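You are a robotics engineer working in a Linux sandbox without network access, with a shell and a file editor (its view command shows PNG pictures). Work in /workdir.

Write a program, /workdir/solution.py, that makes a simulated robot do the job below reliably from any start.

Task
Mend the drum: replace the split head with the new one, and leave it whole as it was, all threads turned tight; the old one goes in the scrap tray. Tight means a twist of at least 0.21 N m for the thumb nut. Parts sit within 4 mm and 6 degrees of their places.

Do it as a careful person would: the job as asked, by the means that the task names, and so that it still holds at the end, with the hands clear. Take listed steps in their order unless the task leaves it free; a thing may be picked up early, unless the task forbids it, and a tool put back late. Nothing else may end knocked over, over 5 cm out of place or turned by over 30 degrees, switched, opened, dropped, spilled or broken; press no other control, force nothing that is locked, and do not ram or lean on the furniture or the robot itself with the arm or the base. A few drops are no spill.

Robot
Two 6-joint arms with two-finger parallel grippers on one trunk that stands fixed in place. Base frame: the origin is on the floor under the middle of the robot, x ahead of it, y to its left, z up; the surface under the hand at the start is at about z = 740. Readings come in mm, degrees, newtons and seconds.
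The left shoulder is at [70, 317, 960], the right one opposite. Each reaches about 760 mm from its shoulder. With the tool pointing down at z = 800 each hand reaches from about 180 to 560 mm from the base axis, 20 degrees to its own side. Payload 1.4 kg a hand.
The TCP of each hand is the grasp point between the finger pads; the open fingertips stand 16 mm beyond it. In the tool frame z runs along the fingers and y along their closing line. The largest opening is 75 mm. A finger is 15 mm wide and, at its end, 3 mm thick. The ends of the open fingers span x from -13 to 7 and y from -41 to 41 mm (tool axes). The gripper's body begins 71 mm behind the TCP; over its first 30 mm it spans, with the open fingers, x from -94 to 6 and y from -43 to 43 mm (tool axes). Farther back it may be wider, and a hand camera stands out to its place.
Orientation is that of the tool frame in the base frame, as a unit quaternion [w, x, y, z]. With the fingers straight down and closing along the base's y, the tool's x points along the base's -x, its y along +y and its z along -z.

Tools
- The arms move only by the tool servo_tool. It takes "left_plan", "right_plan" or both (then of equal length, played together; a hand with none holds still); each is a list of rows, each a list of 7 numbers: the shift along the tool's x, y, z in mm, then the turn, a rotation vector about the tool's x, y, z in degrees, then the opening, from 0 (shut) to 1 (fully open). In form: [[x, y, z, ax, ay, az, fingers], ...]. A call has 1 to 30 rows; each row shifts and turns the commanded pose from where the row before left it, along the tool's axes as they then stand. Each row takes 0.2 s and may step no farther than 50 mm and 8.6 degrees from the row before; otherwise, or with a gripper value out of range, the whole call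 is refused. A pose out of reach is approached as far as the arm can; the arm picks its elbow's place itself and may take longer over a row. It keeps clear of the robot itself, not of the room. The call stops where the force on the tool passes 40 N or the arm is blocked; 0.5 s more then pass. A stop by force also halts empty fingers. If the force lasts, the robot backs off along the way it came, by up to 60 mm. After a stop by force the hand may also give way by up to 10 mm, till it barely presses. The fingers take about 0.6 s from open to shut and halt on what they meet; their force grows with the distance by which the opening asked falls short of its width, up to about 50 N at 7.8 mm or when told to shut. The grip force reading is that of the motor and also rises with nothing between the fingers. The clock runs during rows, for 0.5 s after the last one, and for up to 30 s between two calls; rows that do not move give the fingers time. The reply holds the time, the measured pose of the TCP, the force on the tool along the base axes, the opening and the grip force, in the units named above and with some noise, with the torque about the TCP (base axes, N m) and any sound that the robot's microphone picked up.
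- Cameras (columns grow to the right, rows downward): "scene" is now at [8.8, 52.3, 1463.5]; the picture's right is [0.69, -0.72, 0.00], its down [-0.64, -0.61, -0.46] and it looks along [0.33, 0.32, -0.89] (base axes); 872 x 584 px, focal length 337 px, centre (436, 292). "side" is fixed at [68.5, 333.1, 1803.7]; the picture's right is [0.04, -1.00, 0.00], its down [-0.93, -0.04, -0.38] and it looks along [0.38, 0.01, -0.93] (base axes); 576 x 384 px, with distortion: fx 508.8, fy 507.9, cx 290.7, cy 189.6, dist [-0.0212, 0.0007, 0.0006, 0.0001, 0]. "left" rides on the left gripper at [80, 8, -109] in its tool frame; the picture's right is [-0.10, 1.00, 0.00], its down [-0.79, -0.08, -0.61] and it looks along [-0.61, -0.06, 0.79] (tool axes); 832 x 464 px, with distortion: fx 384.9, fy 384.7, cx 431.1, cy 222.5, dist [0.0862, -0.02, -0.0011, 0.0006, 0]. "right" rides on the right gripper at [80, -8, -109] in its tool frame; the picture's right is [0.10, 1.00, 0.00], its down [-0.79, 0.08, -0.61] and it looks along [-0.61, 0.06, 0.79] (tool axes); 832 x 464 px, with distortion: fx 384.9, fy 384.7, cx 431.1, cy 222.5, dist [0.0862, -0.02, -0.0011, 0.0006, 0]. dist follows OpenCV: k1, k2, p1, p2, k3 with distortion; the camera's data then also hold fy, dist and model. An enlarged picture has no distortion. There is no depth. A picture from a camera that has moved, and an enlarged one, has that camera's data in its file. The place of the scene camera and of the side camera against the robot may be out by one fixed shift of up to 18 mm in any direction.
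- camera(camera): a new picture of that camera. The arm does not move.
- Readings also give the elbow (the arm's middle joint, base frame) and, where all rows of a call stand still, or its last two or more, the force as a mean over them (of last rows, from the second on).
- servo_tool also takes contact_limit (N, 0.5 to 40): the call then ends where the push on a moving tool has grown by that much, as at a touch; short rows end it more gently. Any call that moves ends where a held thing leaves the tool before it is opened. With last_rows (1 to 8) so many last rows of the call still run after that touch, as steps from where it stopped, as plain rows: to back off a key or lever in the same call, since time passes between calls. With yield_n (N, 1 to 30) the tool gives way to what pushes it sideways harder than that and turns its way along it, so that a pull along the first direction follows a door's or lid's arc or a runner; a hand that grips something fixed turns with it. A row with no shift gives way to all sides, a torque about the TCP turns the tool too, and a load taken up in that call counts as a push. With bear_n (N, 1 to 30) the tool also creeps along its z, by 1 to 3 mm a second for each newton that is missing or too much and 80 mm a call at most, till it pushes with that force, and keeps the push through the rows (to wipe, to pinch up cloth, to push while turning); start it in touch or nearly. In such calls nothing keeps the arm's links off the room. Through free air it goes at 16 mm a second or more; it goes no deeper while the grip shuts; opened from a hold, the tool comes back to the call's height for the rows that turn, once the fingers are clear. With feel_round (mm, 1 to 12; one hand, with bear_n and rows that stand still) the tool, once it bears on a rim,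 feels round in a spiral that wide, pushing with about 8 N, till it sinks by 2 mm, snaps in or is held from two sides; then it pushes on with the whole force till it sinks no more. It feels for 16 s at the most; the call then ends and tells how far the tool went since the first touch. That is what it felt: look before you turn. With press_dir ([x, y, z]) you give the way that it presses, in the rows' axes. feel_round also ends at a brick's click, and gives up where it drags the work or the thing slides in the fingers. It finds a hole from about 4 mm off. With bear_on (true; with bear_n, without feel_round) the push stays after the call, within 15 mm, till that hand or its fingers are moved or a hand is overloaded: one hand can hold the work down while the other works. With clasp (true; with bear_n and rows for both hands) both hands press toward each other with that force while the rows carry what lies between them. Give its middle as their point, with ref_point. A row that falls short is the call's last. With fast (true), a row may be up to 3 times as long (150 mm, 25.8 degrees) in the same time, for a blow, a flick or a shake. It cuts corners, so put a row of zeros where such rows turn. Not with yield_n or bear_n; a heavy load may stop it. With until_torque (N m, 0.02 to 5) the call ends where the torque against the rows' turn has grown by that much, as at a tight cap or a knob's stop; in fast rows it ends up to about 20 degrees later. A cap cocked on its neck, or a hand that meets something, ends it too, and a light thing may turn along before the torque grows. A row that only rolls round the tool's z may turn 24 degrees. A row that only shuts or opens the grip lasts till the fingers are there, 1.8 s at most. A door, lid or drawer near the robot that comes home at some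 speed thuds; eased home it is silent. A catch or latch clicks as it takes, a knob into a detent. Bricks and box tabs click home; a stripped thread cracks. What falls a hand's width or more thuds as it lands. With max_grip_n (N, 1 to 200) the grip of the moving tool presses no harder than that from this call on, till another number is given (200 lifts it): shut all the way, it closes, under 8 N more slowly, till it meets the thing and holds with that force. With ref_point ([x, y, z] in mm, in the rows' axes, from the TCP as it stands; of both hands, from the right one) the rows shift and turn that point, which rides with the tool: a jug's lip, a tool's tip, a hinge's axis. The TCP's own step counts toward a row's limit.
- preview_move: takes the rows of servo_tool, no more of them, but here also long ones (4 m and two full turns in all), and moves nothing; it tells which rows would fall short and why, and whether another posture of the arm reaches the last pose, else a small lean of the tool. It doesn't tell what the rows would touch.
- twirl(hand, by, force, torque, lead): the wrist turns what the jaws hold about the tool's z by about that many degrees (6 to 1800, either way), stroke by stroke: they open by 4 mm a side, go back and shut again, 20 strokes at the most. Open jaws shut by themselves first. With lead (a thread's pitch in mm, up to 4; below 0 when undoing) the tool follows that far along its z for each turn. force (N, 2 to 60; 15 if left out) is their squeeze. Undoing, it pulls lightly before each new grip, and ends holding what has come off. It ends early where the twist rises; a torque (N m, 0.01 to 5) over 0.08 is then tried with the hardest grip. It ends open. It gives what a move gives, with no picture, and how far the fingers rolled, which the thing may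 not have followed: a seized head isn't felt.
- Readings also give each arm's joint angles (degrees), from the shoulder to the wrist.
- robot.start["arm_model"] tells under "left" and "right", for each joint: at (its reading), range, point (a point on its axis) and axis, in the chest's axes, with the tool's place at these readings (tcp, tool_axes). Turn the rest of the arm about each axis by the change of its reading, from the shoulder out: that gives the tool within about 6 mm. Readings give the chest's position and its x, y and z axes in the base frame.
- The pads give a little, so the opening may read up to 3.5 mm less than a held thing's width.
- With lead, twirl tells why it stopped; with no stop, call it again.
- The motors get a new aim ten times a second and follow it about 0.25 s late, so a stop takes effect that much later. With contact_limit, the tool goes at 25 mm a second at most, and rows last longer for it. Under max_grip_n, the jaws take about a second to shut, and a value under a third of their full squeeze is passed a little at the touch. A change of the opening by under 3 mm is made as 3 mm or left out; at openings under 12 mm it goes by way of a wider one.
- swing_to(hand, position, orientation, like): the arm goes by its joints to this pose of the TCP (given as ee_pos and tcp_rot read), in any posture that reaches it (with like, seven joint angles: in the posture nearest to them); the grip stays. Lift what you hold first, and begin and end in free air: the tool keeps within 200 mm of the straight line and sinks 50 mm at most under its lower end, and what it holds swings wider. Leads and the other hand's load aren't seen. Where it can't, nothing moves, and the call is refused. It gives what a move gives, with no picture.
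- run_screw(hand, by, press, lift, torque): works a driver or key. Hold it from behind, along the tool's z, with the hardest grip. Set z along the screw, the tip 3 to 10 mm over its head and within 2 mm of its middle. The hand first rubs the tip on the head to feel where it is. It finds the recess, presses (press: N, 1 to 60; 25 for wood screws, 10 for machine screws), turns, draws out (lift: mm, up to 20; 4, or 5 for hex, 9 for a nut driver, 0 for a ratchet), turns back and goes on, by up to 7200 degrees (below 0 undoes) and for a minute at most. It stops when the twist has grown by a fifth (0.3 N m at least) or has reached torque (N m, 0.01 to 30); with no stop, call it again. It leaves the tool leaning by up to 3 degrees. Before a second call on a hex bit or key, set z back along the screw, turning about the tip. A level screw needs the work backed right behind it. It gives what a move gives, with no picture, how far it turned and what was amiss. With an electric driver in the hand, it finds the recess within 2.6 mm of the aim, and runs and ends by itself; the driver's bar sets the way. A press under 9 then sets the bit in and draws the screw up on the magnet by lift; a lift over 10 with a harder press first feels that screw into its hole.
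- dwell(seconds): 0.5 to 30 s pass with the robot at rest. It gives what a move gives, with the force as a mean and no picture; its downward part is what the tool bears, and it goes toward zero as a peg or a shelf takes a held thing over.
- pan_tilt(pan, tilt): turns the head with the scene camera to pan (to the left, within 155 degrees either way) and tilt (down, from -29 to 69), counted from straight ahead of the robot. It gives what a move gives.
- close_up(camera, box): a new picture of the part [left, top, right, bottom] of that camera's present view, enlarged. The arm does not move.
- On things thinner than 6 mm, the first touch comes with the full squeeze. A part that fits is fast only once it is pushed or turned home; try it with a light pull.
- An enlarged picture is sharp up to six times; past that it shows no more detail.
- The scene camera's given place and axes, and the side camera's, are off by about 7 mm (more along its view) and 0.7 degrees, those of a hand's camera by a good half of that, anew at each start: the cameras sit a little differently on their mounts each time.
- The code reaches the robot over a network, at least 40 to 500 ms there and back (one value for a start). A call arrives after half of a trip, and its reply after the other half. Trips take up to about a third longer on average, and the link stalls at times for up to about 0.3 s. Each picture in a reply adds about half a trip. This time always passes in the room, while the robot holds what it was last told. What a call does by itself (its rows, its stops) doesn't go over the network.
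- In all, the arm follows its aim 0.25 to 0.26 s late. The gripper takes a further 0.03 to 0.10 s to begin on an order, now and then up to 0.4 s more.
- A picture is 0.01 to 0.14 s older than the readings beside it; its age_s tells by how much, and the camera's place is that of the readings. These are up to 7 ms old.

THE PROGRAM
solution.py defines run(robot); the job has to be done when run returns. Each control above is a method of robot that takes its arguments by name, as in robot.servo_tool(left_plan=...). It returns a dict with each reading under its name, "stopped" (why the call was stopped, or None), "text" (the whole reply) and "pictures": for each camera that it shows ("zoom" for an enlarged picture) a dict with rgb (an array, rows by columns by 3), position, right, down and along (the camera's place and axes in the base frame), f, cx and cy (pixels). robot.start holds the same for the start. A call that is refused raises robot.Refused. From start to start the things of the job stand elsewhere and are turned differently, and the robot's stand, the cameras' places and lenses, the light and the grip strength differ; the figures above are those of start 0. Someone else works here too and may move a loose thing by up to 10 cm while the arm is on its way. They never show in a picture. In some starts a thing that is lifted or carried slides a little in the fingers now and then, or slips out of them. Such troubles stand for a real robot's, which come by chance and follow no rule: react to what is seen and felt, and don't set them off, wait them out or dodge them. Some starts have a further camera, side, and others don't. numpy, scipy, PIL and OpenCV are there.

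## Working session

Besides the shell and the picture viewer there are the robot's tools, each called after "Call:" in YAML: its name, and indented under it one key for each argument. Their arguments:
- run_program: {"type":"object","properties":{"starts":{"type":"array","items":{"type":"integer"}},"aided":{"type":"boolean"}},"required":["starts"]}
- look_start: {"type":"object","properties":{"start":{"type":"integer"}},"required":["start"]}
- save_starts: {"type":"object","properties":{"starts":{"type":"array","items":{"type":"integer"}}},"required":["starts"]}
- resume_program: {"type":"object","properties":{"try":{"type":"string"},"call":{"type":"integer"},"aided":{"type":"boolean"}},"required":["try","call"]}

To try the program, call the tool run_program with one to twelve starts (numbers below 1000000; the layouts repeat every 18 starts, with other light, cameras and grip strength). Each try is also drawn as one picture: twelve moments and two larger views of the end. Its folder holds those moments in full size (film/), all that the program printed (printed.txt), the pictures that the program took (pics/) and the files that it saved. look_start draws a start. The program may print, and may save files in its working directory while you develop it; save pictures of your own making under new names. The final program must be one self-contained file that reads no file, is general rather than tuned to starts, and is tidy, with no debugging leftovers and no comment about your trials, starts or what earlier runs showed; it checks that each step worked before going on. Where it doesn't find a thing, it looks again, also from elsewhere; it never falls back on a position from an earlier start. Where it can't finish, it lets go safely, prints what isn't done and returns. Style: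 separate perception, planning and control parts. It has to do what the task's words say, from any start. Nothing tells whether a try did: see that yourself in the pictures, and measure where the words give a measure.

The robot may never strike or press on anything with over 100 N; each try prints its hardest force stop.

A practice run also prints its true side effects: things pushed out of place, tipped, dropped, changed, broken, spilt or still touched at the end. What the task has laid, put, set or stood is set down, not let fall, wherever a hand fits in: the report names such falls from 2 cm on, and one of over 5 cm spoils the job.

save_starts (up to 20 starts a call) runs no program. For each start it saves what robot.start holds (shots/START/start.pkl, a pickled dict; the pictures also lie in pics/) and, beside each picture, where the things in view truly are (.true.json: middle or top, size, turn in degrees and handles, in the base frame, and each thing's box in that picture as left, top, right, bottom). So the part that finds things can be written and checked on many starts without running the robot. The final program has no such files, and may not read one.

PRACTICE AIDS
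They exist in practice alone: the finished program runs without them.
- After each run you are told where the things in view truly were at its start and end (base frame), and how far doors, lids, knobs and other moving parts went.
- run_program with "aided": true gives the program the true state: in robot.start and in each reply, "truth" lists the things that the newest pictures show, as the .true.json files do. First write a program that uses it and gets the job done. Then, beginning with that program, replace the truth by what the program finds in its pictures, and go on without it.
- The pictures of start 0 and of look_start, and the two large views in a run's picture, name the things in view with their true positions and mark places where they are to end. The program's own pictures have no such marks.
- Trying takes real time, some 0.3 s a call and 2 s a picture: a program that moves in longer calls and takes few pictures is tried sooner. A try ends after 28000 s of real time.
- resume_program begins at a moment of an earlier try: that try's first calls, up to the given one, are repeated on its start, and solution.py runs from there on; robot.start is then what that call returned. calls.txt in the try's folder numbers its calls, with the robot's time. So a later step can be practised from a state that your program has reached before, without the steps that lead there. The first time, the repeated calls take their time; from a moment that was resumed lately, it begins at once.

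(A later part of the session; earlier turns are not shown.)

```bash
cd /workdir && cat src/50_arm.py src/60_eyes.py
```

```text
# ======================================================================================
# Control: the arms and the head
# ======================================================================================

class Unfinished(Exception):
    """The job cannot go on; the text says why."""


class Mishap(Exception):
    """A step did not go as planned; the robot looks again before it repeats the step."""


def needed(plan, trouble):
    """A plan that must have been found."""
    if plan is None:
        raise Mishap(trouble)
    return plan


class SceneCamera:
    """The camera on the robot's head."""

    name = "scene"
    NOISE = np.array([0.3, 0.3, 0.6, 0.1, 0.1, 0.08])

    def __init__(self, robot):
        self.robot, self.lens = robot, Picture(robot.start["pictures"]["scene"])
        self.first = self.angles = np.array(robot.start["head pan, tilt"], float)
        self.given = self.lens.pose

    def turn_to(self, pan, tilt):
        self.robot.pan_tilt(pan=float(pan), tilt=float(tilt))
        self.angles = np.array([pan, tilt])
        self.given = turn(z=pan - self.first[0]) @ self.lens.pose @ turn(x=self.first[1] - tilt)

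    def face(self, point):
        tilt = min(np.degrees(np.arctan2(self.given[2, 3] - point[2], np.hypot(*point[:2]) - 50)), 68)
        if np.hypot(*((self.angles - (heading(point), tilt)) * (np.cos(np.radians(tilt)), 1))) > 10:
            self.turn_to(heading(point), tilt)

    def picture(self, box=None):
        if box is None:
            pic = head_picture(self.robot.camera(camera=self.name)["pictures"][self.name])
        else:
            pic = head_picture(self.robot.close_up(camera=self.name, box=box)["pictures"]["zoom"])
        self.given = pic.pose
        return pic


class Arm:
    """Moves a hand to true poses: it undoes the estimated errors and leads each joint by its friction."""

    FRICTION = np.array([0.25, 0.8, 0.7, 0.45, 0.35, 0.4])
    FULL_WIDTH = 75.0
    NOISE = np.array([0.12, 0.12, 0.12, 0.05, 0.05, 0.05])

    def __init__(self, robot, name, world):
        self.robot, self.name, self.estimator = robot, name, world.estimator
        self.kin = Kinematics(robot.start, name)
        self.estimator.add_arm(name, self.kin)
        self.reach = Reach(world, name, self.kin)
        self.q = None
        self._read(robot.start)
        self.command, self.aim, self.way = self.q.copy(), self.q.copy(), np.zeros(6)
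        self.friction, self.sag = self.FRICTION.copy(), np.zeros(6)
        self.opening = self.width
        self.lens = Picture(robot.start["pictures"][name])
        self.given_mounts = [inv(self.kin.forward(self.q)) @ self.lens.pose]
        self.mount = self.given_mounts[0]
        self.load = self.load_pose = None               # name of the held part, and its pose in the tool's frame

    def _read(self, reply):
        prefix = self.name + "_"
        R = Rotation.from_quat(np.roll(reply[prefix + "tcp_rot"], -1)).as_matrix()
        q = self.kin.inverse(pose(R, reply[prefix + "ee_pos"]))
        if self.q is not None:
            self.estimator.arm_moved(self.name, q - self.q)
        self.q, self.width, self.angles = q, reply[prefix + "grip_width"], reply[prefix + "joint angles"]
        self.torque = np.array(reply[prefix + "torque"])
        self.reply, self.force = reply, np.array(reply[prefix + "force"])  #DBG

    @property
    def tool(self):
        return self.estimator.tool(self.name, self.q)

    @property
    def camera(self):
        return self.tool @ self.mount

    def joints(self, T):
        return self.estimator.joints(self.name, T)

    def miss(self, T):
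        """Where the hand is, seen from a pose that it was sent to."""
        return (inv(T) @ self.tool)[:3, 3]

    def hold(self, name, T):
        self.load, self.load_pose, self.reach.load = name, T, rim_balls(SHAPES[name], T)

    @property
    def gripping(self):
        """Whether something keeps the fingers wider open than they were told."""
        return self.width > self.opening + 1

    def unload(self):
        self.load, self.load_pose, self.reach.load = None, None, np.zeros((0, 4))

    def picture(self, box=None, masked=True):
        """A picture from the hand's camera; the joint values are brought up to that moment."""
        if box is None:
            pic = Picture(self.robot.camera(camera=self.name)["pictures"][self.name])
        else:
            pic = Picture(self.robot.close_up(camera=self.name, box=box)["pictures"]["zoom"])
        first = self.given_mounts[0]
        self.given_mounts.append(inv(self.kin.forward(self.q)) @ pic.pose)
        given = first @ twist(np.median([untwist(inv(first) @ T) for T in self.given_mounts[-40:]], axis=0))
        self.q = self.kin.inverse(pic.pose @ inv(given))
        if masked:
            for hull in Fingers(self.width).hulls():
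                pic.block(apply(inv(self.mount), hull))
        return pic

    def _send(self, commands, opening, **options):
        """Play commanded joint values as rows; returns whether a torque that was asked for ended them."""
        most = 3.0 if options.get("fast") else 1.0
        rows, ends, at = [], [], self.kin.forward(self.command)
        for goal in self.kin.forward(np.clip(commands, self.kin.lo + 0.5, self.kin.hi - 0.5)):
            step = untwist(inv(at) @ goal)
            count = int(max(np.linalg.norm(step[:3]) / 49, np.linalg.norm(step[3:]) / 8.55) / most) + 1
            for k in range(count, 0, -1):
                step = np.round(untwist(inv(at) @ goal) / k, 8)
                at = at @ twist(step)
                rows.append([*step.tolist(), float(np.clip(opening / self.FULL_WIDTH, 0, 1))])
                ends.append(at)
        for i in range(0, len(rows), 30):
            try:
                reply = self.robot.servo_tool(**{self.name + "_plan": rows[i:i + 30]}, **options)
            except self.robot.Refused as refusal:
                raise Mishap(f"a move was refused: {refusal}") from refusal
            self._read(reply)
            self.command, self.opening = self.kin.inverse(ends[i:i + 30][-1]), opening
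            if reply["stopped"] or "out of reach" in reply["text"]:
                self.command, self.aim, self.way = self.q.copy(), self.q.copy(), np.zeros(6)
                if "torque grew" in (reply["stopped"] or ""):
                    return True
                raise Mishap(reply["stopped"] or f"a pose is beyond the {self.name} arm's reach")
        return False

    def _anchor(self):
        """Command the present pose outright, since the small errors of rows add up in the commanded pose."""
        command = self.q + self.sag
        T = self.kin.forward(command)
        try:
            reply = self.robot.swing_to(hand=self.name, position=T[:3, 3].tolist(), like=self.angles,
                                        orientation=np.roll(Rotation.from_matrix(T[:3, :3]).as_quat(), 1).tolist())
        except self.robot.Refused:
            note('   anchor refused')  #DBG
            return
        before = self.q  #DBG
        self._read(reply)
        if np.abs(self.q - before).max() > 0.5: note('   anchor moved', self.q - before)  #DBG
        self.command, self.aim, self.way = self.q.copy() if reply["stopped"] else command, self.q.copy(), np.zeros(6)

    def play(self, path, opening=None, free=False, **options):
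        """Follow read joint values, each joint led by its friction in the way that it is going; a new opening is
        set first. A move through free air also tells how large that friction is."""
        if self.kin.margin(np.array(path)).min() < min(self.kin.margin(self.aim) - 1, -8):
            raise Mishap(f"a pose is beyond the {self.name} arm's reach")
        opening = self.opening if opening is None else opening
        commands = [self.command] * (2 if opening < self.opening else int(opening > self.opening))
        trailing, run = self.q.copy() if free else self.aim.copy(), np.zeros(6)
        for q in path:
            way = np.where(np.abs(q - trailing) > 0.03, np.sign(q - trailing), self.way)
            run = np.where(way == self.way, run, 0) + 0.7 * np.abs(q - trailing)
            trailing += 0.7 * (q - trailing)
            self.way, self.aim = way, q
            commands.append(q + self.sag + way * self.friction)
        twisted = self._send(commands, opening, **options)
        if free:
            short = np.clip(self.aim - self.q, -0.6, 0.6) * (run > 0.8)
            self.sag = np.clip(self.sag + 0.1 * short, -0.5, 0.5)
            self.friction = np.clip(self.friction + 0.15 * short * self.way, 0.4 * self.FRICTION, 2 * self.FRICTION)
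        return twisted

    def line(self, T, step=25.0, angle=6.0):
        """Read joint values along the straight way to a true pose."""
        start = self.estimator.tool(self.name, self.aim)
        move = untwist(inv(start) @ T)
        count = int(max(np.linalg.norm(move[:3]) / step, np.linalg.norm(move[3:]) / angle)) + 1
        return list(self.joints(np.array([between(start, T, (k + 1) / count) for k in range(count)])))

    def glide(self, T, step=25.0, **options):
        """Go straight to a true pose, by steps of so many mm."""
        path = self.line(T, step)
        self.play(path + path[-1:], **options)

    def settle(self, T, step, lead=(0, 0, 0), **options):
        """Glide to a true pose, and again with a longer lead where the hand falls short; returns the lead to use next."""
        for _ in range(5):
            self.glide(T @ shift(*lead), step, **options)
            miss, options = self.miss(T), {}
            note('   settle miss', miss, 'lead', np.array(lead))  #DBG
            lead = np.clip(lead - 0.3 * miss, -7, 7)
            if np.linalg.norm(miss) < 4.5 and miss[2] < 3:
                break
        if np.linalg.norm(miss) > 7 or miss[2] > 4.5:
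            raise Mishap("the fingers did not get round what they should grip")
        return lead

    def wind(self, T, drop, radius, turns):
        """Go down from a true pose on a narrow helix, so that a hole finds its pin."""
        shares = np.linspace(0, 1, 8 * turns + 1)[1:]
        poses = [shift(*(radius * min(3 * s, 1) * direction(360 * turns * s) - drop * s * UP)) @ T for s in shares]
        self.play(list(self.joints(np.array(poses + [shift(z=-drop) @ T] * 2))))

    def travel(self, goal, opening=None, step=35.0, angle=7.5, rest=2):
        """Go by the joints, on a clear way, to read joint values; each leg starts and ends gently."""
        self._anchor()
        opening = self.opening if opening is None else opening
        stops = self.reach.route(self.aim, goal, max(self.width, opening)) if self.kin.margin(goal) > 0 else None
        path = [self.aim]
        for stop in needed(stops, f"the {self.name} arm finds no clear way"):
            poses = self.kin.forward(np.linspace(path[-1], stop, 9))
            moves = np.array([untwist(inv(a) @ b) for a, b in zip(poses[:-1], poses[1:])])
            count = int(8 * max(np.linalg.norm(moves[:, :3], axis=1).max() / step,
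                                np.linalg.norm(moves[:, 3:], axis=1).max() / angle)) + 2
            path += list(path[-1] + np.outer(gentle_shares(count), stop - path[-1]))
        self.play(path[1:] + [goal] * rest, opening, free=True)
        note('   travel', self.name[0], 'miss', self.aim - self.q, 'fr', self.friction, 'sag', self.sag)  #DBG

    def relax(self):
        """Stop pressing on anything: aim at where the hand is."""
        self.aim, self.way = self.q.copy(), np.zeros(6)
        self._send([self.q + self.sag], self.opening)

    def back_off(self):
        """Raise what is held a little; or open the empty fingers and draw them back."""
        if self.load:
            goals = [shift(z=np.clip(TABLE + 170 - self.tool[2, 3], 10, 40)) @ self.tool]
        else:
            self.grip(min(self.width + 16, self.FULL_WIDTH))
            goals = [self.tool @ shift(z=-30), shift(z=30) @ self.tool] * bool(self.tool[2, 3] < TABLE + 200)
        for T in goals:
            if self.kin.margin(self.joints(T)) > 0:
                self.glide(T, step=6)
                return

    def hoist(self, rise, step, drift=(0, 0, 0), **options):
        """Raise the hand, and again where the arm sags under its load."""
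        goal = shift(*drift) @ shift(z=rise) @ self.tool
        top = goal[2, 3]
        for _ in range(3):
            self.glide(goal, step, **options)
            note('   hoist short', top - self.tool[2, 3])  #DBG
            if top - self.tool[2, 3] < 7:
                return
            goal, options = shift(z=top - self.tool[2, 3]) @ goal, {}
        raise Mishap(f"the {self.load} does not come up")

    def lower(self, T, most=12.0):
        """Go down to a true pose and on past it until the hand is held back; returns whether it was, about there."""
        for beyond in np.arange(6.0, most + 7, 4.0):
            self.glide(shift(z=-beyond) @ T, step=3)
            note('   lower', beyond, 'miss', self.tool[:3, 3] - T[:3, 3], 'F', self.force)  #DBG
            if self.tool[2, 3] - T[2, 3] + beyond > 5:
                return self.tool[2, 3] - T[2, 3] < 14
        return False

    def grip(self, opening):
        """Set the fingers' opening in mm with the arm at rest."""
        self._send([self.command], opening)


# ======================================================================================
# Perception in action: the cameras keep the world up to date
# ======================================================================================

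class Eyes:
    """Takes pictures with the scene camera or a hand's camera, the viewer, and measures things in them."""

    DOUBTS = ((0.4, 0.2, 0.2), (6, 5, 0.27), (40, 15, 0.3))     # a thing's move in mm and degrees; support needed
    ROD_DOUBTS = ((0, 0, 0.3), (2, 5, 0.42), (3, 18, 0.42))     # the same for the drum's turn, which only its rods show
    LOOSE = np.array([1.5, 1.5, 0.3, 0.2, 0.2, 0.7])            # play of the head and the hoop on the shell
    SLIP = {NUT: ((3, 0.8, 3, 2.5, 4, 0.1), PINCH), HOOP: ((3, 0.5, 2, 2, 3, 1.5), PINCH),
            HEAD: ((3, 0.7, 3, 4, 0.1, 2), TIPS)}               # how a held part may shift, and about which point

    def __init__(self, world, scene, arms):
        self.world, self.estimator, self.scene, self.arms = world, world.estimator, scene, arms

    def view(self, viewer, centre=None, radius=0.0):
        """A picture without the robot's own parts, enlarged round a ball if one is given."""
        box = None
        if centre is not None:
            if viewer is self.scene:
                viewer.face(centre)
            box = viewer.lens.box_round(apply(inv(self.estimator.camera(viewer)), centre), radius)
        pic = viewer.picture(box)
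        for arm in self.arms if viewer is self.scene else ():
            centres, radii = arm.reach.bulk(arm.q)
            pic.block_balls(apply(inv(self.estimator.camera(viewer)), centres), radii)
        return pic

    def view_of(self, viewer, name, margin=25.0):
        shape = SHAPES[name]
        if viewer is not self.scene:
            return self.view(viewer)
        return self.view(viewer, middle_of(shape, self.world.pose(name)), shape.radius + margin)

    def _in_the_way(self, viewer, name):
        """(shape, pose in the camera's frame) of what may hide a thing."""
        back, world = inv(self.estimator.camera(viewer)), self.world
        others = [(SHAPES[arm.load], back @ arm.tool @ arm.load_pose) for arm in self.arms if arm.load not in (None, name)]
        return others + [(drum_shape(world.fitted), back @ world.place("drum"))] * (name != "drum")

    def _hide_other_knobs(self, viewer, pic, name):
        world, back = self.world, inv(self.estimator.camera(viewer))
        knobs = [apply(back @ world.pose(other), (NUT_HEIGHT - 7) * UP) for other in NUTS
                 if other != name and (other in world.fitted or other in world.standing)]
        pic.block_balls(knobs, np.full(len(knobs), KNOB_RADIUS + 4))

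    def _measure(self, viewer, pic, name, shape, noise, doubts):
        """Fit a level thing, allowing for ever larger moves until it is found well, and take the result in."""
        estimator, level = self.estimator, self.world.pose(name)[2, 3] - TABLE
        others, before = self._in_the_way(viewer, name), estimator.P
        best, after = None, before
        for mm, degrees, least in doubts:
            estimator.P = before.copy()
            estimator.doubt(name, mm, degrees)
            fit = locate(pic, shape, *estimator.expect(viewer, name, level, noise), others)
            seen(self, viewer, name, pic, shape, fit, others, mm, level, noise)  #DBG
            if fit.holds(least) and fit.found > 12 + mm + 1.5 * degrees and (best is None or fit.merit > 1.15 * best.merit):
                best, after = fit, estimator.P
            if best and best.support > 0.36:
                break
        estimator.P = after
        if best:
            estimator.observe(viewer, name, level, noise, best)
        return best is not None

    def _measure_toppled(self, viewer, pic, name):
        shape, T, camera = SHAPES[name], self.world.pose(name), self.estimator.camera(viewer)
        middle = shift(*middle_of(shape, T))
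        centred, others = Group([(shape, inv(middle) @ T)]), self._in_the_way(viewer, name)
        fit = locate(pic, centred, inv(camera) @ middle, np.diag(np.square([6, 6, 3 + shape.radius / 20, 5, 5, 7])), others)
        T = camera @ fit.T @ inv(middle) @ T
        fallen(name, pic, fit, T, camera, others)  #DBG
        return self._accept(name, fit, T, shape.likely)

    def _accept(self, name, fit, T, least):
        good = fit.holds(least) and fit.count > (50 if name in NUTS else 140) and self.world.vacant(name, middle_of(SHAPES[name], T))
        if good:
            self.world.lay(name, T)
        return good

    def _measure_drum(self, viewer, pic, doubts):
        """First as a whole, then by its rods and nuts alone. A drum that has moved untouched has a new home."""
        world, before = self.world, self.world.astray()
        if not self._measure(viewer, pic, "drum", drum_shape(world.fitted), viewer.NOISE + self.LOOSE, doubts):
            return False
        if flat_distance(before[:3, 3], world.astray()[:3, 3]) > 20:
            pic = self.view_of(viewer, "drum")
            self._measure(viewer, pic, "drum", drum_shape(world.fitted), viewer.NOISE + self.LOOSE, ((10, 15, 0.3),))
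        self._measure(viewer, pic, "drum", drum_shape(world.fitted, muted=(HEAD, HOOP)), viewer.NOISE, self.ROD_DOUBTS)
        if not world.touched and flat_distance(before[:3, 3], world.astray()[:3, 3]) > 20:
            self.estimator.mark("home", "drum")
        world.touched = False
        return True

    def look(self, viewer, name, pic=None, doubts=DOUBTS):
        """Measure where a thing stands; returns whether it was seen. A part that may topple must fit well."""
        pic = pic or self.view_of(viewer, name)
        if name == "drum":
            return self._measure_drum(viewer, pic, doubts)
        if name in NUTS:
            self._hide_other_knobs(viewer, pic, name)
        if self.world.toppled(name):
            return self._measure_toppled(viewer, pic, name)
        if name in AS_FOUND:
            doubts = [(mm, degrees, SHAPES[name].likely) for mm, degrees, _ in doubts[:2]]
        return self._measure(viewer, pic, name, SHAPES[name], viewer.NOISE, doubts)

    def search(self, viewer, name, near, radius):
        """Find a part that may lie in any way within a radius of a point; returns whether it was seen."""
        shape, world = SHAPES[name], self.world
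        for radius in (radius, 25):
            pic = self.view(viewer, near, max(radius + shape.radius + 15, 75 * (viewer is not self.scene)))
            self._hide_other_knobs(viewer, pic, name)
            camera, others = self.estimator.camera(viewer), self._in_the_way(viewer, name)
            search = FallenSearch(pic, camera, shape, world.ground, lambda middle: world.vacant(name, middle), others)
            fit, T = search.best(near, radius)
            fallen(name, pic, fit, T, camera, others)  #DBG
            if not fit.holds(0.2):
                break
            near = middle_of(shape, T)
        return self._accept(name, fit, T, shape.sure)

    def confirm(self, arm, name):
        """Measure a thing that the hand has come to; it must still be about where it was."""
        before = inv(arm.tool) @ self.world.pose(name)
        if not (self.look(arm, name) or self.look(self.scene, name)):
            if name in AS_FOUND:
                self.world.lose(name, self.world.pose(name))
            raise Mishap(f"the {name} is not seen where it was")
        if flat_distance((arm.tool @ before)[:3, 3], self.world.pose(name)[:3, 3]) > 20:
            raise Mishap(f"the {name} has moved")

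    def check_load(self, arm, pic=None):
        """Measure how the held part sits between the fingers; it must still be there."""
        shape, (sigma, pivot) = SHAPES[arm.load], self.SLIP[SHAPES[arm.load]]
        if not arm.gripping:
            raise Mishap(f"the {arm.load} is not between the fingers")
        if pic is None:
            pic = self.view(arm, middle_of(NUT, arm.tool @ arm.load_pose), 52) if shape is NUT else self.view(arm)
        centred = Group([(shape, shift(*-pivot) @ arm.load_pose)])
        fit = locate_held(pic, centred, inv(arm.mount) @ shift(*pivot), sigma)
        held(self, arm, pic, centred, fit, pivot)  #DBG
        if fit.holds(0.33):
            arm.hold(arm.load, arm.mount @ fit.T @ shift(*-pivot) @ arm.load_pose)

    def sight(self, arm):
        """Measure the held part against the drum in one picture from the scene camera; returns whether it could."""
        pic = self.view(self.scene, self.world.place("drum", 75)[:3, 3], 135)
        self.look(self.scene, "drum", pic, self.DOUBTS[:2])
        camera = self.estimator.camera(self.scene)
        guess, others = inv(camera) @ arm.tool @ arm.load_pose, self._in_the_way(self.scene, arm.load)
        fit = locate_held(pic, SHAPES[arm.load], guess, (4, 4, 2, 2, 2, 2), others)
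        if arm.load == "hoop":
            fit = best_spin(pic, HOOP, fit, (2, 2, 1, 1, 1, 2), others)
        sighted(self, arm, pic, guess, fit, others)  #DBG
        if fit.holds(0.3):
            arm.hold(arm.load, inv(arm.tool) @ camera @ fit.T)
        return fit.holds(0.3)

    def rod_tip(self, arm, i):
        """Where the tip of a rod is, from a picture that also shows the nut which the hand holds over it."""
        tip = self.world.rod(i, ROD_TOP)
        pic = self.view(arm, tip + 28 * UP, 42)
        self.check_load(arm, pic)
        guess, others = inv(arm.camera) @ shift(*tip), [(NUT, inv(arm.mount) @ arm.load_pose)]
        fit = locate(pic, ROD_TIP, guess, np.diag(np.square([2, 2, 0.3, 1.5, 1.5, 0.1])), others)
        note('   tip', Logged.count, 'sup %.2f n %d' % (fit.support, fit.count), (arm.camera @ fit.T)[:3, 3] - tip)  #DBG
        overlay('t', pic, ROD_TIP, fit.T, others)  #DBG
        return (arm.camera @ fit.T)[:3, 3] if fit.holds(0.5) else tip

    def fitted_pose(self, viewer, name):
        """The pose in the drum's frame of a part that should sit on the drum; None if it is not seen there."""
        world = self.world
        pic = self.view_of(viewer, "drum")
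        self.look(viewer, "drum", pic)
        drum = inv(self.estimator.camera(viewer)) @ world.place("drum")
        others = [(drum_shape({other: T for other, T in world.fitted.items() if other != name}), drum)]
        fit = locate_held(pic, SHAPES[name], drum @ world.fitted.get(name, SEATS[name]), (5, 5, 4, 3, 3, 1.5), others)
        note(' fitted', name, Logged.count, 'sup %.2f n %d' % (fit.support, fit.count), untwist(inv(drum @ SEATS[name]) @ fit.T))  #DBG
        overlay('f', pic, SHAPES[name], fit.T, others)  #DBG
        return inv(drum) @ fit.T if fit.holds(0.3) else None
```

```bash
cd /workdir && cat src/65_crew.py src/75_hoop.py src/80_heads.py
```

```text
# ======================================================================================
# Control: both arms together
# ======================================================================================

class Crew:
    """Both arms and the cameras. One arm works at a time while the other is parked at its side."""

    def __init__(self, robot):
        self.robot, self.world = robot, World()
        self.arms = {side: Arm(robot, side, self.world) for side in ("left", "right")}
        self.scene = SceneCamera(robot)
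        self.eyes = Eyes(self.world, self.scene, list(self.arms.values()))
        self.arm, self.calibrated = None, set()

    @property
    def load(self):
        return self.arm and self.arm.load

    @property
    def reaches(self):
        """Of both arms, as they are with empty hands."""
        return [arm.reach.holding() for arm in self.arms.values()]

    @property
    def eye(self):
        """Where the scene camera is when it faces the drum."""
        return apply(turn(z=heading(self.world.place("drum")[:3, 3]) - self.scene.first[0]), self.scene.lens.pose[:3, 3])

    def park(self, arm):
        goal = PARKED * [1 if arm.name == "left" else -1, 1, 1, 1, 1, 1]
        if np.abs(arm.aim - goal).max() > 3:
            if "drum" not in self.world.estimator.slots:
                arm.travel(np.r_[arm.aim[0], goal[1:]], rest=0)
            arm.travel(goal, rest=0)
        points = np.array([arm.kin.base, *arm.kin.frames(arm.q)[0], arm.tool[:3, 3]])
        balls = np.vstack([np.linspace(a, b, 4) for a, b in zip(points[1:3], points[2:4])] + [points[[0, 4, 5]]])
        for other in self.arms.values():
            if other is not arm:
                other.reach.other_arm = np.column_stack([balls, np.full(len(balls), 65)])

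    def take_arm(self, side):
        """Make one arm the working one."""
        self.park(self.arms["right" if side == "left" else "left"])
        self.arm = self.arms[side]
        if side not in self.calibrated:
            self.calibrate(self.arm)
        return self.arm

    def overview(self, pan, tilt):
        """A picture of the table from above; pan counts from the way in which the head first looked."""
        self.scene.turn_to(self.scene.first[0] + pan, tilt)
        pic = self.scene.picture()
        box = glare_box(pic)
        return self.scene.picture(box) if box else pic

    def overviews(self):
        """Pictures of the table from one place after another, with the arms out of the way."""
        for arm in self.arms.values():
            self.park(arm)
        yield self.overview(0, 60)
        if "side" in self.robot.start["pictures"]:
            yield head_picture(self.robot.camera(camera="side")["pictures"]["side"])
        for pan, tilt in ((25, 52), (-25, 52), (55, 45), (-55, 45)):
            yield self.overview(pan, tilt)

    def survey(self):
        """Find the drum, the new head, the tray, the leaflet and the table's top."""
        world = self.world
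        for pic in self.overviews():
            drum = find_drum(pic, pic.pose)
            if drum is None:
                continue
            colours = Colours(pic, pic.pose, drum)
            head, tray = find_new_head(pic, pic.pose, colours, drum), find_tray(pic, pic.pose, colours)
            if head is not None and tray is not None:
                break
        else:
            raise Mishap("the drum, the new head and the tray are not all seen")
        round_things = [(drum, 118, 105), (head, 100, 47)]
        table, leaflet = map_table(pic, pic.pose, colours, round_things)
        bounds = table_outline(table)
        for pan in (35, -35):
            pic = self.overview(pan, 58)
            table |= bounds & map_table(pic, pic.pose, Colours(pic, pic.pose, drum), round_things)[0]
        world.table, world.leaflet, world.surveyed = distance_from(~table), distance_from(leaflet), drum[:3, 3]
        world.estimator.put("drum", drum, (20, 20, 2))
        world.estimator.put("tray", tray, (20, 20, 2))
        world.stand("new head", levelled(head, TABLE + NEW_HEAD_LEVEL), (20, 20, 2))
        for mark in ("survey", "home"):
            world.estimator.mark(mark, "drum")
        for name in ("new head", "tray", "drum"):
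            self.eyes.look(self.scene, name)

    def calibrate(self, arm):
        """Learn where the camera sits against the fingers, and the arm's errors from views round the drum."""
        views, fingers_seen = 0, False
        for turned, lean, distance in ((0, 10, 320), (50, 20, 260), (90, 0, 260), (0, 40, 250), (-50, 20, 260), (-90, 0, 260)):
            q = plan_view(arm.reach, arm.mount, self.world.place("drum", 80)[:3, 3], turned, distance, lean)
            if q is None:
                continue
            arm.travel(q, Arm.FULL_WIDTH)
            if not fingers_seen:
                fit = locate(arm.picture(masked=False), Fingers(arm.width), inv(arm.given_mounts[0]),
                             np.diag(np.square([4, 4, 4, 0.3, 0.3, 0.3])))
                note('fingers', fit.support, untwist(inv(arm.given_mounts[0]) @ inv(fit.T)))  #DBG
                fingers_seen = fit.holds(0.5)
                arm.mount = inv(fit.T) if fingers_seen else arm.mount
            views += fingers_seen and self.eyes.look(arm, "drum")
        if views < 3:
            raise Mishap(f"the {arm.name} hand's camera does not find the drum")
        self.calibrated.add(arm.name)
        note('errors', self.world.estimator.x[self.world.estimator.slots[arm.name]][:18], 'drum', self.world.place("drum")[:2, 3])  #DBG

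    def viewers(self, point, distance=320.0, lean=10.0):
        """Yields the scene camera and then, if the hands are empty, their cameras looking at a point from several sides."""
        if not self.load:
            self.park(self.arm)
        yield self.scene
        for side in sorted(self.calibrated, key=lambda side: side != self.arm.name) if not self.load else ():
            for turned in (0, 60, -60):
                q = plan_view(self.arms[side].reach, self.arms[side].mount, point, turned, distance, lean)
                if q is not None:
                    self.take_arm(side).travel(q, Arm.FULL_WIDTH)
                    yield self.arm

    def find(self, name):
        """Look for a level thing near its last place and then widely, from one place after another."""
        return any(self.eyes.look(viewer, name, self.eyes.view_of(viewer, name, margin))
                   for viewer in self.viewers(self.world.place(name, 40)[:3, 3])
                   for margin in ((25, 130) if viewer is self.scene else (25,)))

    def fitted_pose(self, name):
        """The pose in the drum's frame of a part on the drum, seen with the hands clear; None if it is not there."""
        for viewer in itertools.islice(self.viewers(self.world.place("drum", 80)[:3, 3], 300, 30), 2):
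            T = self.eyes.fitted_pose(viewer, name)
            if T is not None:
                return T
        return None

    def find_lost(self, name):
        """Find a part that is not where it was: back on the drum, or lying somewhere round its last place."""
        world, last = self.world, middle_of(SHAPES[name], self.world.lost[name])
        if flat_distance(last, (world.place("drum") @ SEATS[name])[:3, 3]) < 45 and near_seat(name, self.fitted_pose(name)):
            world.fitted[name] = shift(z=THREAD * (name in NUTS)) @ SEATS[name]
        else:
            near = np.r_[last[:2], TABLE + world.ground(last) + 15]
            if not any(self.eyes.search(viewer, name, near, radius) for viewer in self.viewers(near)
                       for radius in ((130, 400) if viewer is self.scene else (160,))):
                raise Unfinished(f"the {name} is not found any more")
        del world.lost[name]
        if world.toppled(name) and name not in NUTS:
            near = middle_of(SHAPES[name], world.pose(name))
            any(viewer is not self.scene and self.eyes.search(viewer, name, near, 40) for viewer in self.viewers(near))

    def recover(self):
        """Back away from whatever went wrong and look at everything again."""
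        arm, world = self.arm, self.world
        world.touch()
        arm.relax()
        if arm.load and not arm.gripping:
            world.lose(arm.load, arm.tool @ arm.load_pose)
            arm.unload()
        arm.back_off()
        self.find("drum")
        if self.load:
            return
        for name in ("tray", *world.standing):
            if name in AS_FOUND:
                self.eyes.look(self.scene, name)
            elif not isinstance(SHAPES[name], Block) and not world.toppled(name):
                self.find(name)
        for name in set(NUTS) & set(world.fitted):
            if world.fitted[name][2, 3] > NUT_SEAT + THREAD - 1 and not near_seat(name, self.fitted_pose(name)):
                world.lose(name, world.pose(name))
        for name in list(world.lost):
            self.find_lost(name)

    def put_aside(self):
        """Set whatever the working hand holds down on a free part of the table, tilted as it is."""
        arm, shape = self.arm, SHAPES[self.load]
        rim = apply(arm.tool @ arm.load_pose, shape.rim)
        low = np.r_[rim[:, :2].mean(0), rim[:, 2].min()]

        def grips(place):
            return [upright(*place, yaw) @ shift(*-low) @ arm.tool for yaw in range(0, 360, 20)]
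        places = free_places(self.world, shape.radius + 15, 50, (2 * low + arm.kin.base) / 3)
        _, T = needed(next(spots(arm.reach, places, grips, NUT_WIDE), None), f"there is no place for the {arm.load}")
        arm.travel(arm.joints(shift(z=25) @ T))
        arm.lower(T)
        arm.relax()
        self.world.lay(arm.load, arm.tool @ arm.load_pose)
        arm.unload()


# ======================================================================================
# The job: the hoop
# ======================================================================================

class HoopWork:
    """Carries the hoop by a pinch on its wall."""

    def __init__(self, crew, side):
        self.crew, self.world, self.eyes = crew, crew.world, crew.eyes
        self.arm = crew.take_arm(side)

    def enter(self, grip):
        """Bring the open fingers round the hoop's wall, however it lies; returns the hoop's pose."""
        arm, world = self.arm, self.world
        arm.travel(arm.joints(world.pose("hoop") @ shift(z=35) @ grip), HOOP_CLEAR)
        self.eyes.confirm(arm, "drum" if "hoop" in world.fitted else "hoop")
        arm.settle(world.pose("hoop") @ grip, 6, free=True)
        return world.pose("hoop")

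    def take(self, grip):
        """Pinch the hoop and lift it clear of the rods."""
        arm, world, hoop = self.arm, self.world, self.enter(grip)
        arm.hold("hoop", shift(y=arm.miss(hoop @ grip)[1]) @ inv(arm.tool) @ hoop)
        world.remove("hoop")
        rise = 38
        if flat_distance(hoop[:3, 3], world.place("drum")[:3, 3]) < 2 * ROD_CIRCLE:
            rise = max(rise, TABLE + ROD_TOP + 35 - apply(hoop, HOOP.rim)[:, 2].min())
            world.touch()
        arm.hoist(rise, 4, opening=0, free=True)
        self.eyes.check_load(arm)

    def let_go(self):
        self.arm.relax()
        self.arm.unload()
        self.arm.glide(shift(z=40) @ self.arm.tool, step=10, opening=HOOP_CLEAR)

    def slide_home(self, grip):
        """Slide the finished drum by its hoop toward the place from which it has crept."""
        arm, world = self.arm, self.world
        self.enter(grip)
        arm.grip(0)
        goal = world.place("home") @ inv(world.place("drum")) @ arm.tool
        moved = inv(arm.tool) @ world.place("drum")
        arm.glide(goal, step=3)
        note('SLIDE miss', arm.miss(goal), arm.force)  #DBG
        world.estimator.put("drum", arm.tool @ moved)
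        world.touch()
        self.let_go()

    def set_down(self, spot):
        arm = self.arm
        arm.travel(arm.joints(shift(z=25) @ spot @ inv(arm.load_pose)))
        self.eyes.check_load(arm)
        if not arm.lower(spot @ inv(arm.load_pose)):
            raise Mishap("the hoop did not meet the table")
        self.world.stand("hoop", levelled(arm.tool @ arm.load_pose, TABLE))
        self.let_go()
        self.eyes.confirm(arm, "hoop")

    def offset(self, quarter):
        """The held hoop's pose in the drum's frame."""
        return inv(self.world.place("drum") @ quarter) @ self.arm.tool @ self.arm.load_pose

    def measure(self, quarter):
        """Where each hole of the held hoop is against the foot of its rod."""
        arm = self.arm
        if arm.width < 1 or not self.eyes.sight(arm):
            self.eyes.check_load(arm)
            self.eyes.look(arm, "drum")
        return np.array([(self.offset(quarter) @ rod_pose(i) - rod_pose(i))[:3, 3] for i in range(4)])

    def put_on(self, quarter):
        """Thread the four ears over the rods; where they rest on the tips, other turns of the hoop are tried too."""
        arm, world, lead = self.arm, self.world, np.eye(4)
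        turns = itertools.cycle([quarter @ turn(z=yaw) for yaw in (0, 1.5, -1.5, 0)])

        def goal(height):
            return world.place("drum", height) @ quarter @ lead @ inv(arm.load_pose)

        self.eyes.look(self.eyes.scene, "drum")
        arm.travel(arm.joints(goal(ROD_TOP + 25)))
        self.eyes.check_load(arm)
        self.measure(quarter)
        for attempt in range(12):
            arm.glide(goal(ROD_TOP + 8), step=3)
            miss = self.offset(quarter)
            holes = self.measure(quarter)
            note('HOVER', attempt, holes.ravel(), 'miss', miss[:2, 3], round(heading(miss[:, 0]), 1))  #DBG
            if np.linalg.norm(holes[:, :2], axis=1).max() < 1.6 + 0.15 * attempt:
                arm.glide(goal(ROD_TOP - 3), step=2)
                arm.wind(goal(ROD_TOP - 3), ROD_TOP - HOOP_SEAT + 1, 1.5 + 0.1 * attempt, 2)
                world.touch()
                holes = self.measure(quarter)
                note('DOWN', attempt, holes.ravel(), arm.force)  #DBG
                if holes[:, 2].max() < ROD_TOP - 8 and holes[:, 2].mean() < HOOP_SEAT + 5:
                    world.fitted["hoop"] = SEATS["hoop"]
                    self.let_go()
                    return
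                quarter = next(turns)
            lead = lead @ upright(-0.7 * miss[0, 3], -0.7 * miss[1, 3], 0, -0.7 * heading(miss[:, 0]))
            arm.glide(goal(ROD_TOP + 25), step=6)
        raise Mishap("the hoop does not go over the rods")


# ======================================================================================
# The job: the heads
# ======================================================================================

class HeadWork:
    """Carries a head by its edge, with the hand coming from the side."""

    def __init__(self, crew, name, source, target):
        self.world, self.eyes, self.name = crew.world, crew.eyes, name
        if crew.load:
            roll = 90 if crew.arm.load_pose[1, 2] * tool_turn(0, 90, 90)[2, 1] > 0 else -90
            self.taking = self.leaving = plan_side_grip(self.world, crew.arm.reach.holding(), roll, target)[1]
        else:
            _, self.taking, self.leaving = plan_head_move(self.world, crew.reaches, source, target)
        if self.leaving is None:
            raise Mishap(f"no arm can carry the {name} from the {source} to the {target}")
        fresh = self.leaving.side not in crew.calibrated
        self.arm = crew.take_arm(self.leaving.side)
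        if fresh and not crew.load:
            _, *grips = plan_head_move(self.world, [self.arm.reach], source, target)
            self.taking, self.leaving = grips if grips[1] else (self.taking, self.leaving)
        note('HEAD', source, self.taking.side, self.taking.roll, self.taking.azimuth, self.taking.pitch, self.leaving.azimuth, self.leaving.pitch, 't', self.arm.reply['t'])  #DBG

    def enter(self, name, level, depth):
        """Bring the open fingers round the head's edge; returns where that edge is."""
        arm, grip = self.arm, self.taking

        def edge():
            return grip.edge(self.world.place(name, level)[:3, 3])
        arm.travel(arm.joints(grip.pose(edge() + 25 * UP, -25, HEAD_CLEAR)), HEAD_CLEAR)
        self.eyes.confirm(arm, name)
        arm.glide(grip.pose(edge() - 4 * UP, -20, HEAD_CLEAR), step=6, free=True)
        self.eyes.look(arm, name, doubts=Eyes.DOUBTS[:2])
        T = grip.pose(edge() - 4 * UP, depth, HEAD_CLEAR)
        arm.glide(T, step=4)
        note('   enter miss', arm.miss(T), arm.force)  #DBG
        if np.linalg.norm(arm.miss(T)) > 9:
            raise Mishap(f"the fingers did not get round the {self.name}")
        return edge()

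    def lift(self, depth, rise, drift=(0, 0, 0)):
        """Close on the head, which then lies flat between the pads, and raise it."""
        arm, flat = self.arm, SideGrip(self.arm.name, self.taking.roll, 0, 0)
        arm.grip(0)
        by_ring = arm.width < HEAD_HEIGHT - 5
        arm.hold(self.name, inv(flat.pose(flat.edge(np.zeros(3)), *((5, arm.width + 1) if by_ring else (depth, HEAD_HEIGHT)))))
        self.world.remove(self.name)
        arm.hoist(rise, 6, drift, free=True)
        self.eyes.check_load(arm)

    def tilted(self, edge, lever, more=0.0):
        """Where the near edge is once the head, hinged so far ahead of it, lies along the fingers."""
        tilt = np.radians(self.taking.pitch + more)
        return edge + lever * (np.sin(tilt) * UP + (1 - np.cos(tilt)) * self.taking.ahead)

    def take_from_shell(self):
        """Tilt the head up on the lower finger until it lies along the fingers, and only then close them."""
        arm, grip = self.arm, self.taking
        edge = self.enter("drum", HEAD_SEAT, SHALLOW - 1)
        self.world.touch()
        arm.glide(grip.pose(edge + 20 * UP, SHALLOW, HEAD_CLEAR), step=4)
        arm.glide(grip.pose(self.tilted(edge, HEAD_RADIUS + SHELL_RADIUS, 1), SHALLOW + 5, HEAD_HEIGHT), step=4)
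        self.lift(SHALLOW + 3, 40, 3 * grip.ahead)

    def take_from_rest(self):
        arm, world, grip = self.arm, self.world, self.taking
        q = plan_view(arm.reach, arm.mount, world.place(self.name, 40)[:3, 3], 0, 280, 40)
        if q is not None:
            arm.travel(q, Arm.FULL_WIDTH)
            self.eyes.confirm(arm, self.name)
        edge = self.enter(self.name, NEW_HEAD_LEVEL, DEEP)
        arm.glide(grip.pose(self.tilted(edge, 125), DEEP, HEAD_HEIGHT), step=4)
        world.stand("rest", world.place(self.name))
        self.lift(DEEP, 45)

    def open(self):
        """Let the held head down on the lower finger."""
        self.arm.unload()
        self.arm.grip(24)
        self.arm.grip(HEAD_CLEAR)

    def leave_in_tray(self):
        """Stand the far edge on the tray's floor, then lower the near edge on the lower finger."""
        arm, world, grip = self.arm, self.world, self.leaving

        def touching():
            T = grip.pose(tray_edge(world, grip), SHALLOW, HEAD_HEIGHT)
            return shift(z=TABLE + TRAY_FLOOR - apply(T @ arm.load_pose, HEAD.rim)[:, 2].min()) @ T
        self.eyes.look(self.eyes.scene, "tray")
        arm.travel(arm.joints(shift(z=35) @ touching()))
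        self.eyes.check_load(arm)
        self.eyes.confirm(arm, "tray")
        arm.glide(shift(z=-5) @ touching(), step=5)
        edge, rises = tray_edge(world, grip), np.arange(10.0, 30, 3)
        self.open()
        free = arm.reach.ease([grip.pose(edge + rise * UP, SHALLOW, HEAD_CLEAR) for rise in rises], HEAD_CLEAR) > 3
        rise = rises[np.argmax(free)] if free.any() else rises[-1]
        world.stand(self.name, shift(*(edge + HEAD_RADIUS * grip.ahead)), (8, 8, 1))
        arm.glide(grip.pose(edge + rise * UP, SHALLOW, HEAD_CLEAR), step=5)
        arm.glide(grip.pose(edge + (rise + 4) * UP, -12, HEAD_CLEAR), step=4)
        arm.glide(grip.pose(edge + 70 * UP, -12, HEAD_CLEAR), step=10)

    def lay_on_shell(self):
        """Hook the far side of the collar over the shell, then let the near side down on the lower finger."""
        arm, world, grip = self.arm, self.world, self.leaving

        def hooking(beyond, above):
            """The tool pose that has the collar's far lip so far beyond and above the shell's far rim."""
            lying = grip.turn @ arm.load_pose
            lip = apply(lying, SHELL_RADIUS * unit((grip.ahead @ lying[:3, :3]) * [1, 1, 0]))
            return shift(*(world.place("drum", SHELL_TOP + above)[:3, 3] + (SHELL_RADIUS + beyond) * grip.ahead - lip)) @ grip.turn
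        self.eyes.look(self.eyes.scene, "drum")
        arm.travel(arm.joints(hooking(4, 35)))
        for above in (10, -10):
            self.eyes.check_load(arm)
            self.eyes.look(arm, "drum", doubts=Eyes.DOUBTS[:2])
            self.eyes.sight(arm)
            arm.glide(hooking(4, above), step=4)
        arm.glide(hooking(-5, -13), step=2)
        world.touch()
        world.fitted[self.name] = SEATS[self.name]
        edge, across = grip.edge(world.place("drum", HEAD_SEAT)[:3, 3]), np.cross(UP, grip.ahead)
        edge += across * ((hooking(0, 0)[:3, 3] - edge) @ across)
        self.open()
        for rise, depth, step in ((SHELL_TOP - HEAD_SEAT + 6, 5, 4), (-3, 3, 3), (-3, -20, 5), (30, -25, 10)):
            arm.glide(grip.pose(edge + rise * UP, depth, HEAD_CLEAR), step=step)


def nudge_head(crew, name, T):
    """Push a head that lies askew on the shell, with the pose T in the drum's frame, toward its seat."""
    world = crew.world
    side, (high, clear, centred) = needed(plan_nudge(world, crew.reaches, crew.arm.name, T), f"no finger can push the {name} over")
    world.fitted[name] = T
    arm = crew.take_arm(side)
    arm.travel(arm.joints(world.place("drum") @ high), 0)
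    crew.eyes.confirm(arm, "drum")
    arm.settle(world.place("drum") @ clear, 8, free=True)
    arm.glide(world.place("drum") @ centred, step=2)
    note('NUDGE', side, untwist(T), 'miss', arm.miss(world.place("drum") @ centred), arm.force)  #DBG
    world.touch()
    world.fitted[name] = SEATS[name]
    for stop in (clear, high):
        arm.glide(world.place("drum") @ stop, step=8)
```

```bash
cd /workdir && cat dev/lib4.py && grep -c '#DBG$' src/*.py
```

```text
# ---- development only
import pickle as _pickle, time as _time, traceback as _tb, copyreg as _copyreg
np.set_printoptions(precision=2, suppress=True, linewidth=220)
LOG=[]; _notes=open('notes.txt','w'); SPENT={}
def note(*a): print(*a,file=_notes,flush=True)
def trace(): note('MISHAP #',Logged.count,' < '.join(f'{f.name}' for f in _tb.extract_tb(__import__('sys').exc_info()[2])[:0:-1]),'|',__import__('sys').exc_info()[1])
class Logged:
    count=0; truth=None; time=0
    def __init__(self, robot):
        self._r=robot; self.start=robot.start; self.Refused=robot.Refused; self.t0=_time.time(); Logged.truth=robot.start.get('truth')
        LOG.append(('start',{}, self._strip(robot.start)))
    def _strip(self,r):
        o={k:v for k,v in r.items() if k!='pictures'}
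        o['pictures']={c:{a:b for a,b in p.items() if a!='rgb'} for c,p in r.get('pictures',{}).items()}
        return o
    def __getattr__(self,name):
        f=getattr(self._r,name)
        def g(**kw):
            t=_time.time(); r=f(**kw); Logged.count+=1; s=SPENT.setdefault(name,[0,0]); s[0]+=1; s[1]+=_time.time()-t
            LOG.append((name,kw,self._strip(r))); Logged.time=r.get('t',Logged.time)
            Logged.truth=r.get('truth',Logged.truth)
            extra=[l for l in r['text'].split('\n') if not l.startswith(('left_','right_','t:','chest','head pan','left joints','right joints'))]
            if name not in ('camera','close_up') and (extra or r.get('stopped')): note('   #',Logged.count,name,str(extra or r.get('stopped'))[:150])
            return r
        return g
def draw(pic,shape,T,others=(),img=None,col=None):
    if img is None: img=np.ascontiguousarray(pic.rgb[...,::-1]).copy()
    rows,px,n,s=visible_edges(pic,shape,T,others)
    cols=[(0,0,255),(0,255,0),(255,0,0),(255,0,255),(255,255,0),(0,160,255)]
    for r,p in zip(rows,px):
        cv2.circle(img,tuple(np.rint(p*16).astype(int)),12,col or (0,0,255),-1,cv2.LINE_AA,4)
    return img
def overlay(tag,pic,shape,T,others=()): cv2.imwrite(f'o{Logged.count:04d}{tag}.jpg',draw(pic,shape,T,others),[1,70])
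TRUE={'drum':'small drum shell','hoop':'drum hoop','tray':'scrap tray','old head':'split head',**dict.fromkeys(NUTS,'thumb nut')}
def truth_of(name,near=None):
    t=Logged.truth
    if t is None: return ''
    ts=[x for x in (t['things'] if isinstance(t,dict) else t) if x['name']==TRUE.get(name,name) and 'centre' in x]
    if not ts: return ''
    x=min(ts,key=lambda n:flat_distance(n['centre'],near)) if near is not None else ts[0]
    return 'true %s %d %d'%([int(v) for v in x['centre']],x['yaw'],x['tilt'])
def tr(work): return truth_of(work.name,work.arm.tool[:3,3])+' '+truth_of('drum')
def seen(eyes,viewer,name,pic,shape,fit,others,mm,level,noise):
    W=eyes.world; P=W.place(name); guess=inv(W.estimator.camera(viewer))@W.place(name,level); d=untwist(inv(guess)@fit.T)
    core=name=='drum' and mm in (0,2,3)
    note('  core' if core else ' look '+name,viewer.name[0],mm,'#',Logged.count,'sup %.2f n %d sur %.0f'%(fit.support,fit.count,fit.surprise),'d',d[[0,1,2,5]].round(1),*(() if core else ('est',P[:2,3].round(1),'%.1f'%heading(P[:,0]),truth_of(name,P[:3,3]))))
    if not core and (mm>1 or fit.support<0.36 or viewer.name=='scene' or name!='drum' or Logged.count%4==0): overlay('' if mm<1 else '_%d'%mm,pic,shape,fit.T,others)
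def held(eyes,arm,pic,centred,fit,pivot):
    T=arm.mount@fit.T@shift(*-pivot)@arm.load_pose; c=apply(arm.tool@T,[0,0,SHAPES[arm.load].height/2])
    note(' held',arm.load,'#',Logged.count,'sup %.2f n %d'%(fit.support,fit.count),'moved',untwist(shift(*-pivot)@T@inv(arm.load_pose)@shift(*pivot)).round(1),'tilt %.1f'%tilt_of(arm.tool@T),'w',arm.width,'est',c.round(1),truth_of(arm.load,c))
    overlay('h',pic,centred,fit.T)
def fallen(name,pic,fit,T,camera,others):
    c=middle_of(SHAPES[name],T)
    note(' fallen',name,'#',Logged.count,'sup %.2f n %d sur %.0f'%(fit.support,fit.count,fit.surprise),'est',c.round(1),'tilt %.0f toward %.0f'%(tilt_of(T),heading(T[:,2])),truth_of(name,c))
    overlay('x',pic,SHAPES[name],inv(camera)@T,others)
def sighted(eyes,arm,pic,guess,fit,others):
    W=eyes.world; T=inv(W.place('drum'))@W.estimator.camera(eyes.scene)@fit.T; c=(W.place('drum')@T)[:3,3]-W.place('drum')[:3,3]
    note(' sight',arm.load,'#',Logged.count,'sup %.2f n %d'%(fit.support,fit.count),'moved',untwist(inv(guess)@fit.T).round(1),'rel',c.round(1),'yaw %.1f tilt %.1f'%(heading(T[:,0]),tilt_of(T)),truth_of(arm.load),truth_of('drum'))
    overlay('s',pic,SHAPES[arm.load],fit.T,others)
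def checkpoint(job,name=None):
    name=name or str(10-len(job.steps))
    class P(_pickle.Pickler):
        def persistent_id(self,o):
            if isinstance(o,Logged): return 'robot'
            if isinstance(o,type) and globals().get(o.__name__) is o and o.__module__==Crew.__module__: return 'C:'+o.__name__
        def reducer_override(self,o):
            if isinstance(o,Picture): return (_copyreg._reconstructor,(type(o),object,None),{k:v for k,v in o.__dict__.items() if k not in ('rgb','tone','blocked')})
            if type(o).__module__==Crew.__module__ and not isinstance(o,type): return (_copyreg._reconstructor,(type(o),object,None),{k:({a:b for a,b in v.items() if a!='pictures'} if k=='reply' else v) for k,v in o.__dict__.items()})
            return NotImplemented
    with open(f'ck_{name}.pkl','wb') as f: P(f).dump((Logged.count,job.crew,job.tightened,len(job.steps)))
    note('CHECKPOINT',name,Logged.count,job.steps[0][0],'t',Logged.time,'real %.0f'%(_time.time()-job.crew.robot.t0))
def restore(robot,path):
    class U(_pickle.Unpickler):
        def persistent_load(self,i): return robot if i=='robot' else globals()[i[2:]]
    Logged.count,crew,tight,left=U(open(path,'rb')).load()
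    global Crew
    C=Crew; Crew=lambda r: crew
    try: job=Job(robot)
    finally: Crew=C
    job.tightened=tight if isinstance(tight,list) else [0]*4; left+=isinstance(tight,set); job.steps=job.steps[len(job.steps)-left:]
    return job
def run(robot):
    robot=Logged(robot)
    try: main(robot)
    except BaseException:
        note(_tb.format_exc()); raise
    finally: _pickle.dump(LOG,open('log.pkl','wb')); note('END t',Logged.time,'real %.0f cpu %.0f'%(_time.time()-robot.t0,_time.process_time()),{k:(a,round(b)) for k,(a,b) in SPENT.items()})
def main(robot): Job(robot).do()
src/00_geometry.py:0
src/10_edges.py:0
src/20_shapes.py:0
src/25_scene.py:3
src/27_fallen.py:0
src/30_estimate.py:0
src/40_world.py:1
src/45_plans.py:3
src/50_arm.py:8
src/60_eyes.py:9
src/65_crew.py:2
src/70_nuts.py:8
src/75_hoop.py:3
src/80_heads.py:3
src/90_job.py:3
```

```bash
cd /workdir && cat runs/*/printed.txt 2>/dev/null | grep -i "trying again\|stopped" | sed 's/first\|second\|third\|fourth/N/; s/[0-9.]\+/#/g' | cut -c1-150 | sort | uniq -c | sort -rn | head -30; ls runs | sed 's/_start.*//' | uniq -c | tail -12; grep -l "left the tool\|leaves the tool\|slipped" runs/*/notes.txt | head -30
```

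```text
     20 Trying again: the N nut is not seen where it was
     10 Trying again: the N nut is not between the fingers
      9 Trying again: the drum is not seen where it was
      8 Trying again: the fingers did not get round what they should grip
      6 Trying again: there is no place for the N nut
      4 Trying again: the fingers did not get round the N nut
      4 Trying again: the fingers did not come free of the N nut
      4 Trying again: stopped in row # (left hand): the held thing left the tool; the commanded pose is now the measured one
      4 Trying again: out of reach
      3 Trying again: the new head is not seen where it was
      3 Trying again: the hoop is not seen where it was
      3 Trying again: a pose is beyond the left arm's reach
      2 head pan, tilt: [#, #] ['stopped', 'text', 't', 'left_ee_pos', 'left_tcp_rot', 'left_force', 'left_mean force', 'left_torque', 'left_grip_width', 'lef
      2 Trying again: the old head is not between the fingers
      2 Trying again: the new head is not seen on its seat
      2 Trying again: the hoop does not go over the rods
      2 Trying again: the fingers did not get round the old head
      2 Trying again: stopped in row # (right hand): the held thing left the tool; the commanded pose is now the measured one
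      2 Stopped because the new head lies where no finger gets under it# Not done: lay the new head on the shell, put the hoop back, put the thumb nuts back, 
      2 Stopped because the N nut is not seen where it was# Not done: put the thumb nuts back, tighten the thumb nuts, check the drum#
      1 left hand would fall short: row #, # (row #: joint # at its end (# is at the shoulder); short by # mm and # degrees; another posture of the arm reache
      1 Trying again: the hoop has moved
      1 Trying again: the N nut has moved
      1 Trying again: a pose is beyond the right arm's reach
      1 Stopped because there is no place for the N nut# Not done: put the thumb nuts back, tighten the thumb nuts, leave the drum in its place, check the dru
      1 Stopped because the split head is not seen in the scrap tray# Not done: put the split head in the scrap tray, lay the new head on the shell, put the h
      1 Stopped because the drum is not seen where it was# Not done: put the split head in the scrap tray, lay the new head on the shell, put the hoop back, p
      1 Stopped because the drum has crept from its place# Not done: check the drum#
      1 Stopped because the N nut is not found any more# Not done: take the thumb nuts off, take the hoop off, put the split head in the scrap tray, lay the n
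      1 Stopped because the N nut is not between the fingers# Not done: put the thumb nuts back, tighten the thumb nuts, check the drum#
      8 014
      3 016
      3 017
      8 018
      3 019
      4 020
      1 021
      1 022
     12 023
      4 024
     12 025
      1 026
runs/018_start1/notes.txt
runs/019_start2/notes.txt
runs/023_start41/notes.txt
runs/025_start38/notes.txt
runs/025_start44/notes.txt
runs/025_start58/notes.txt
```

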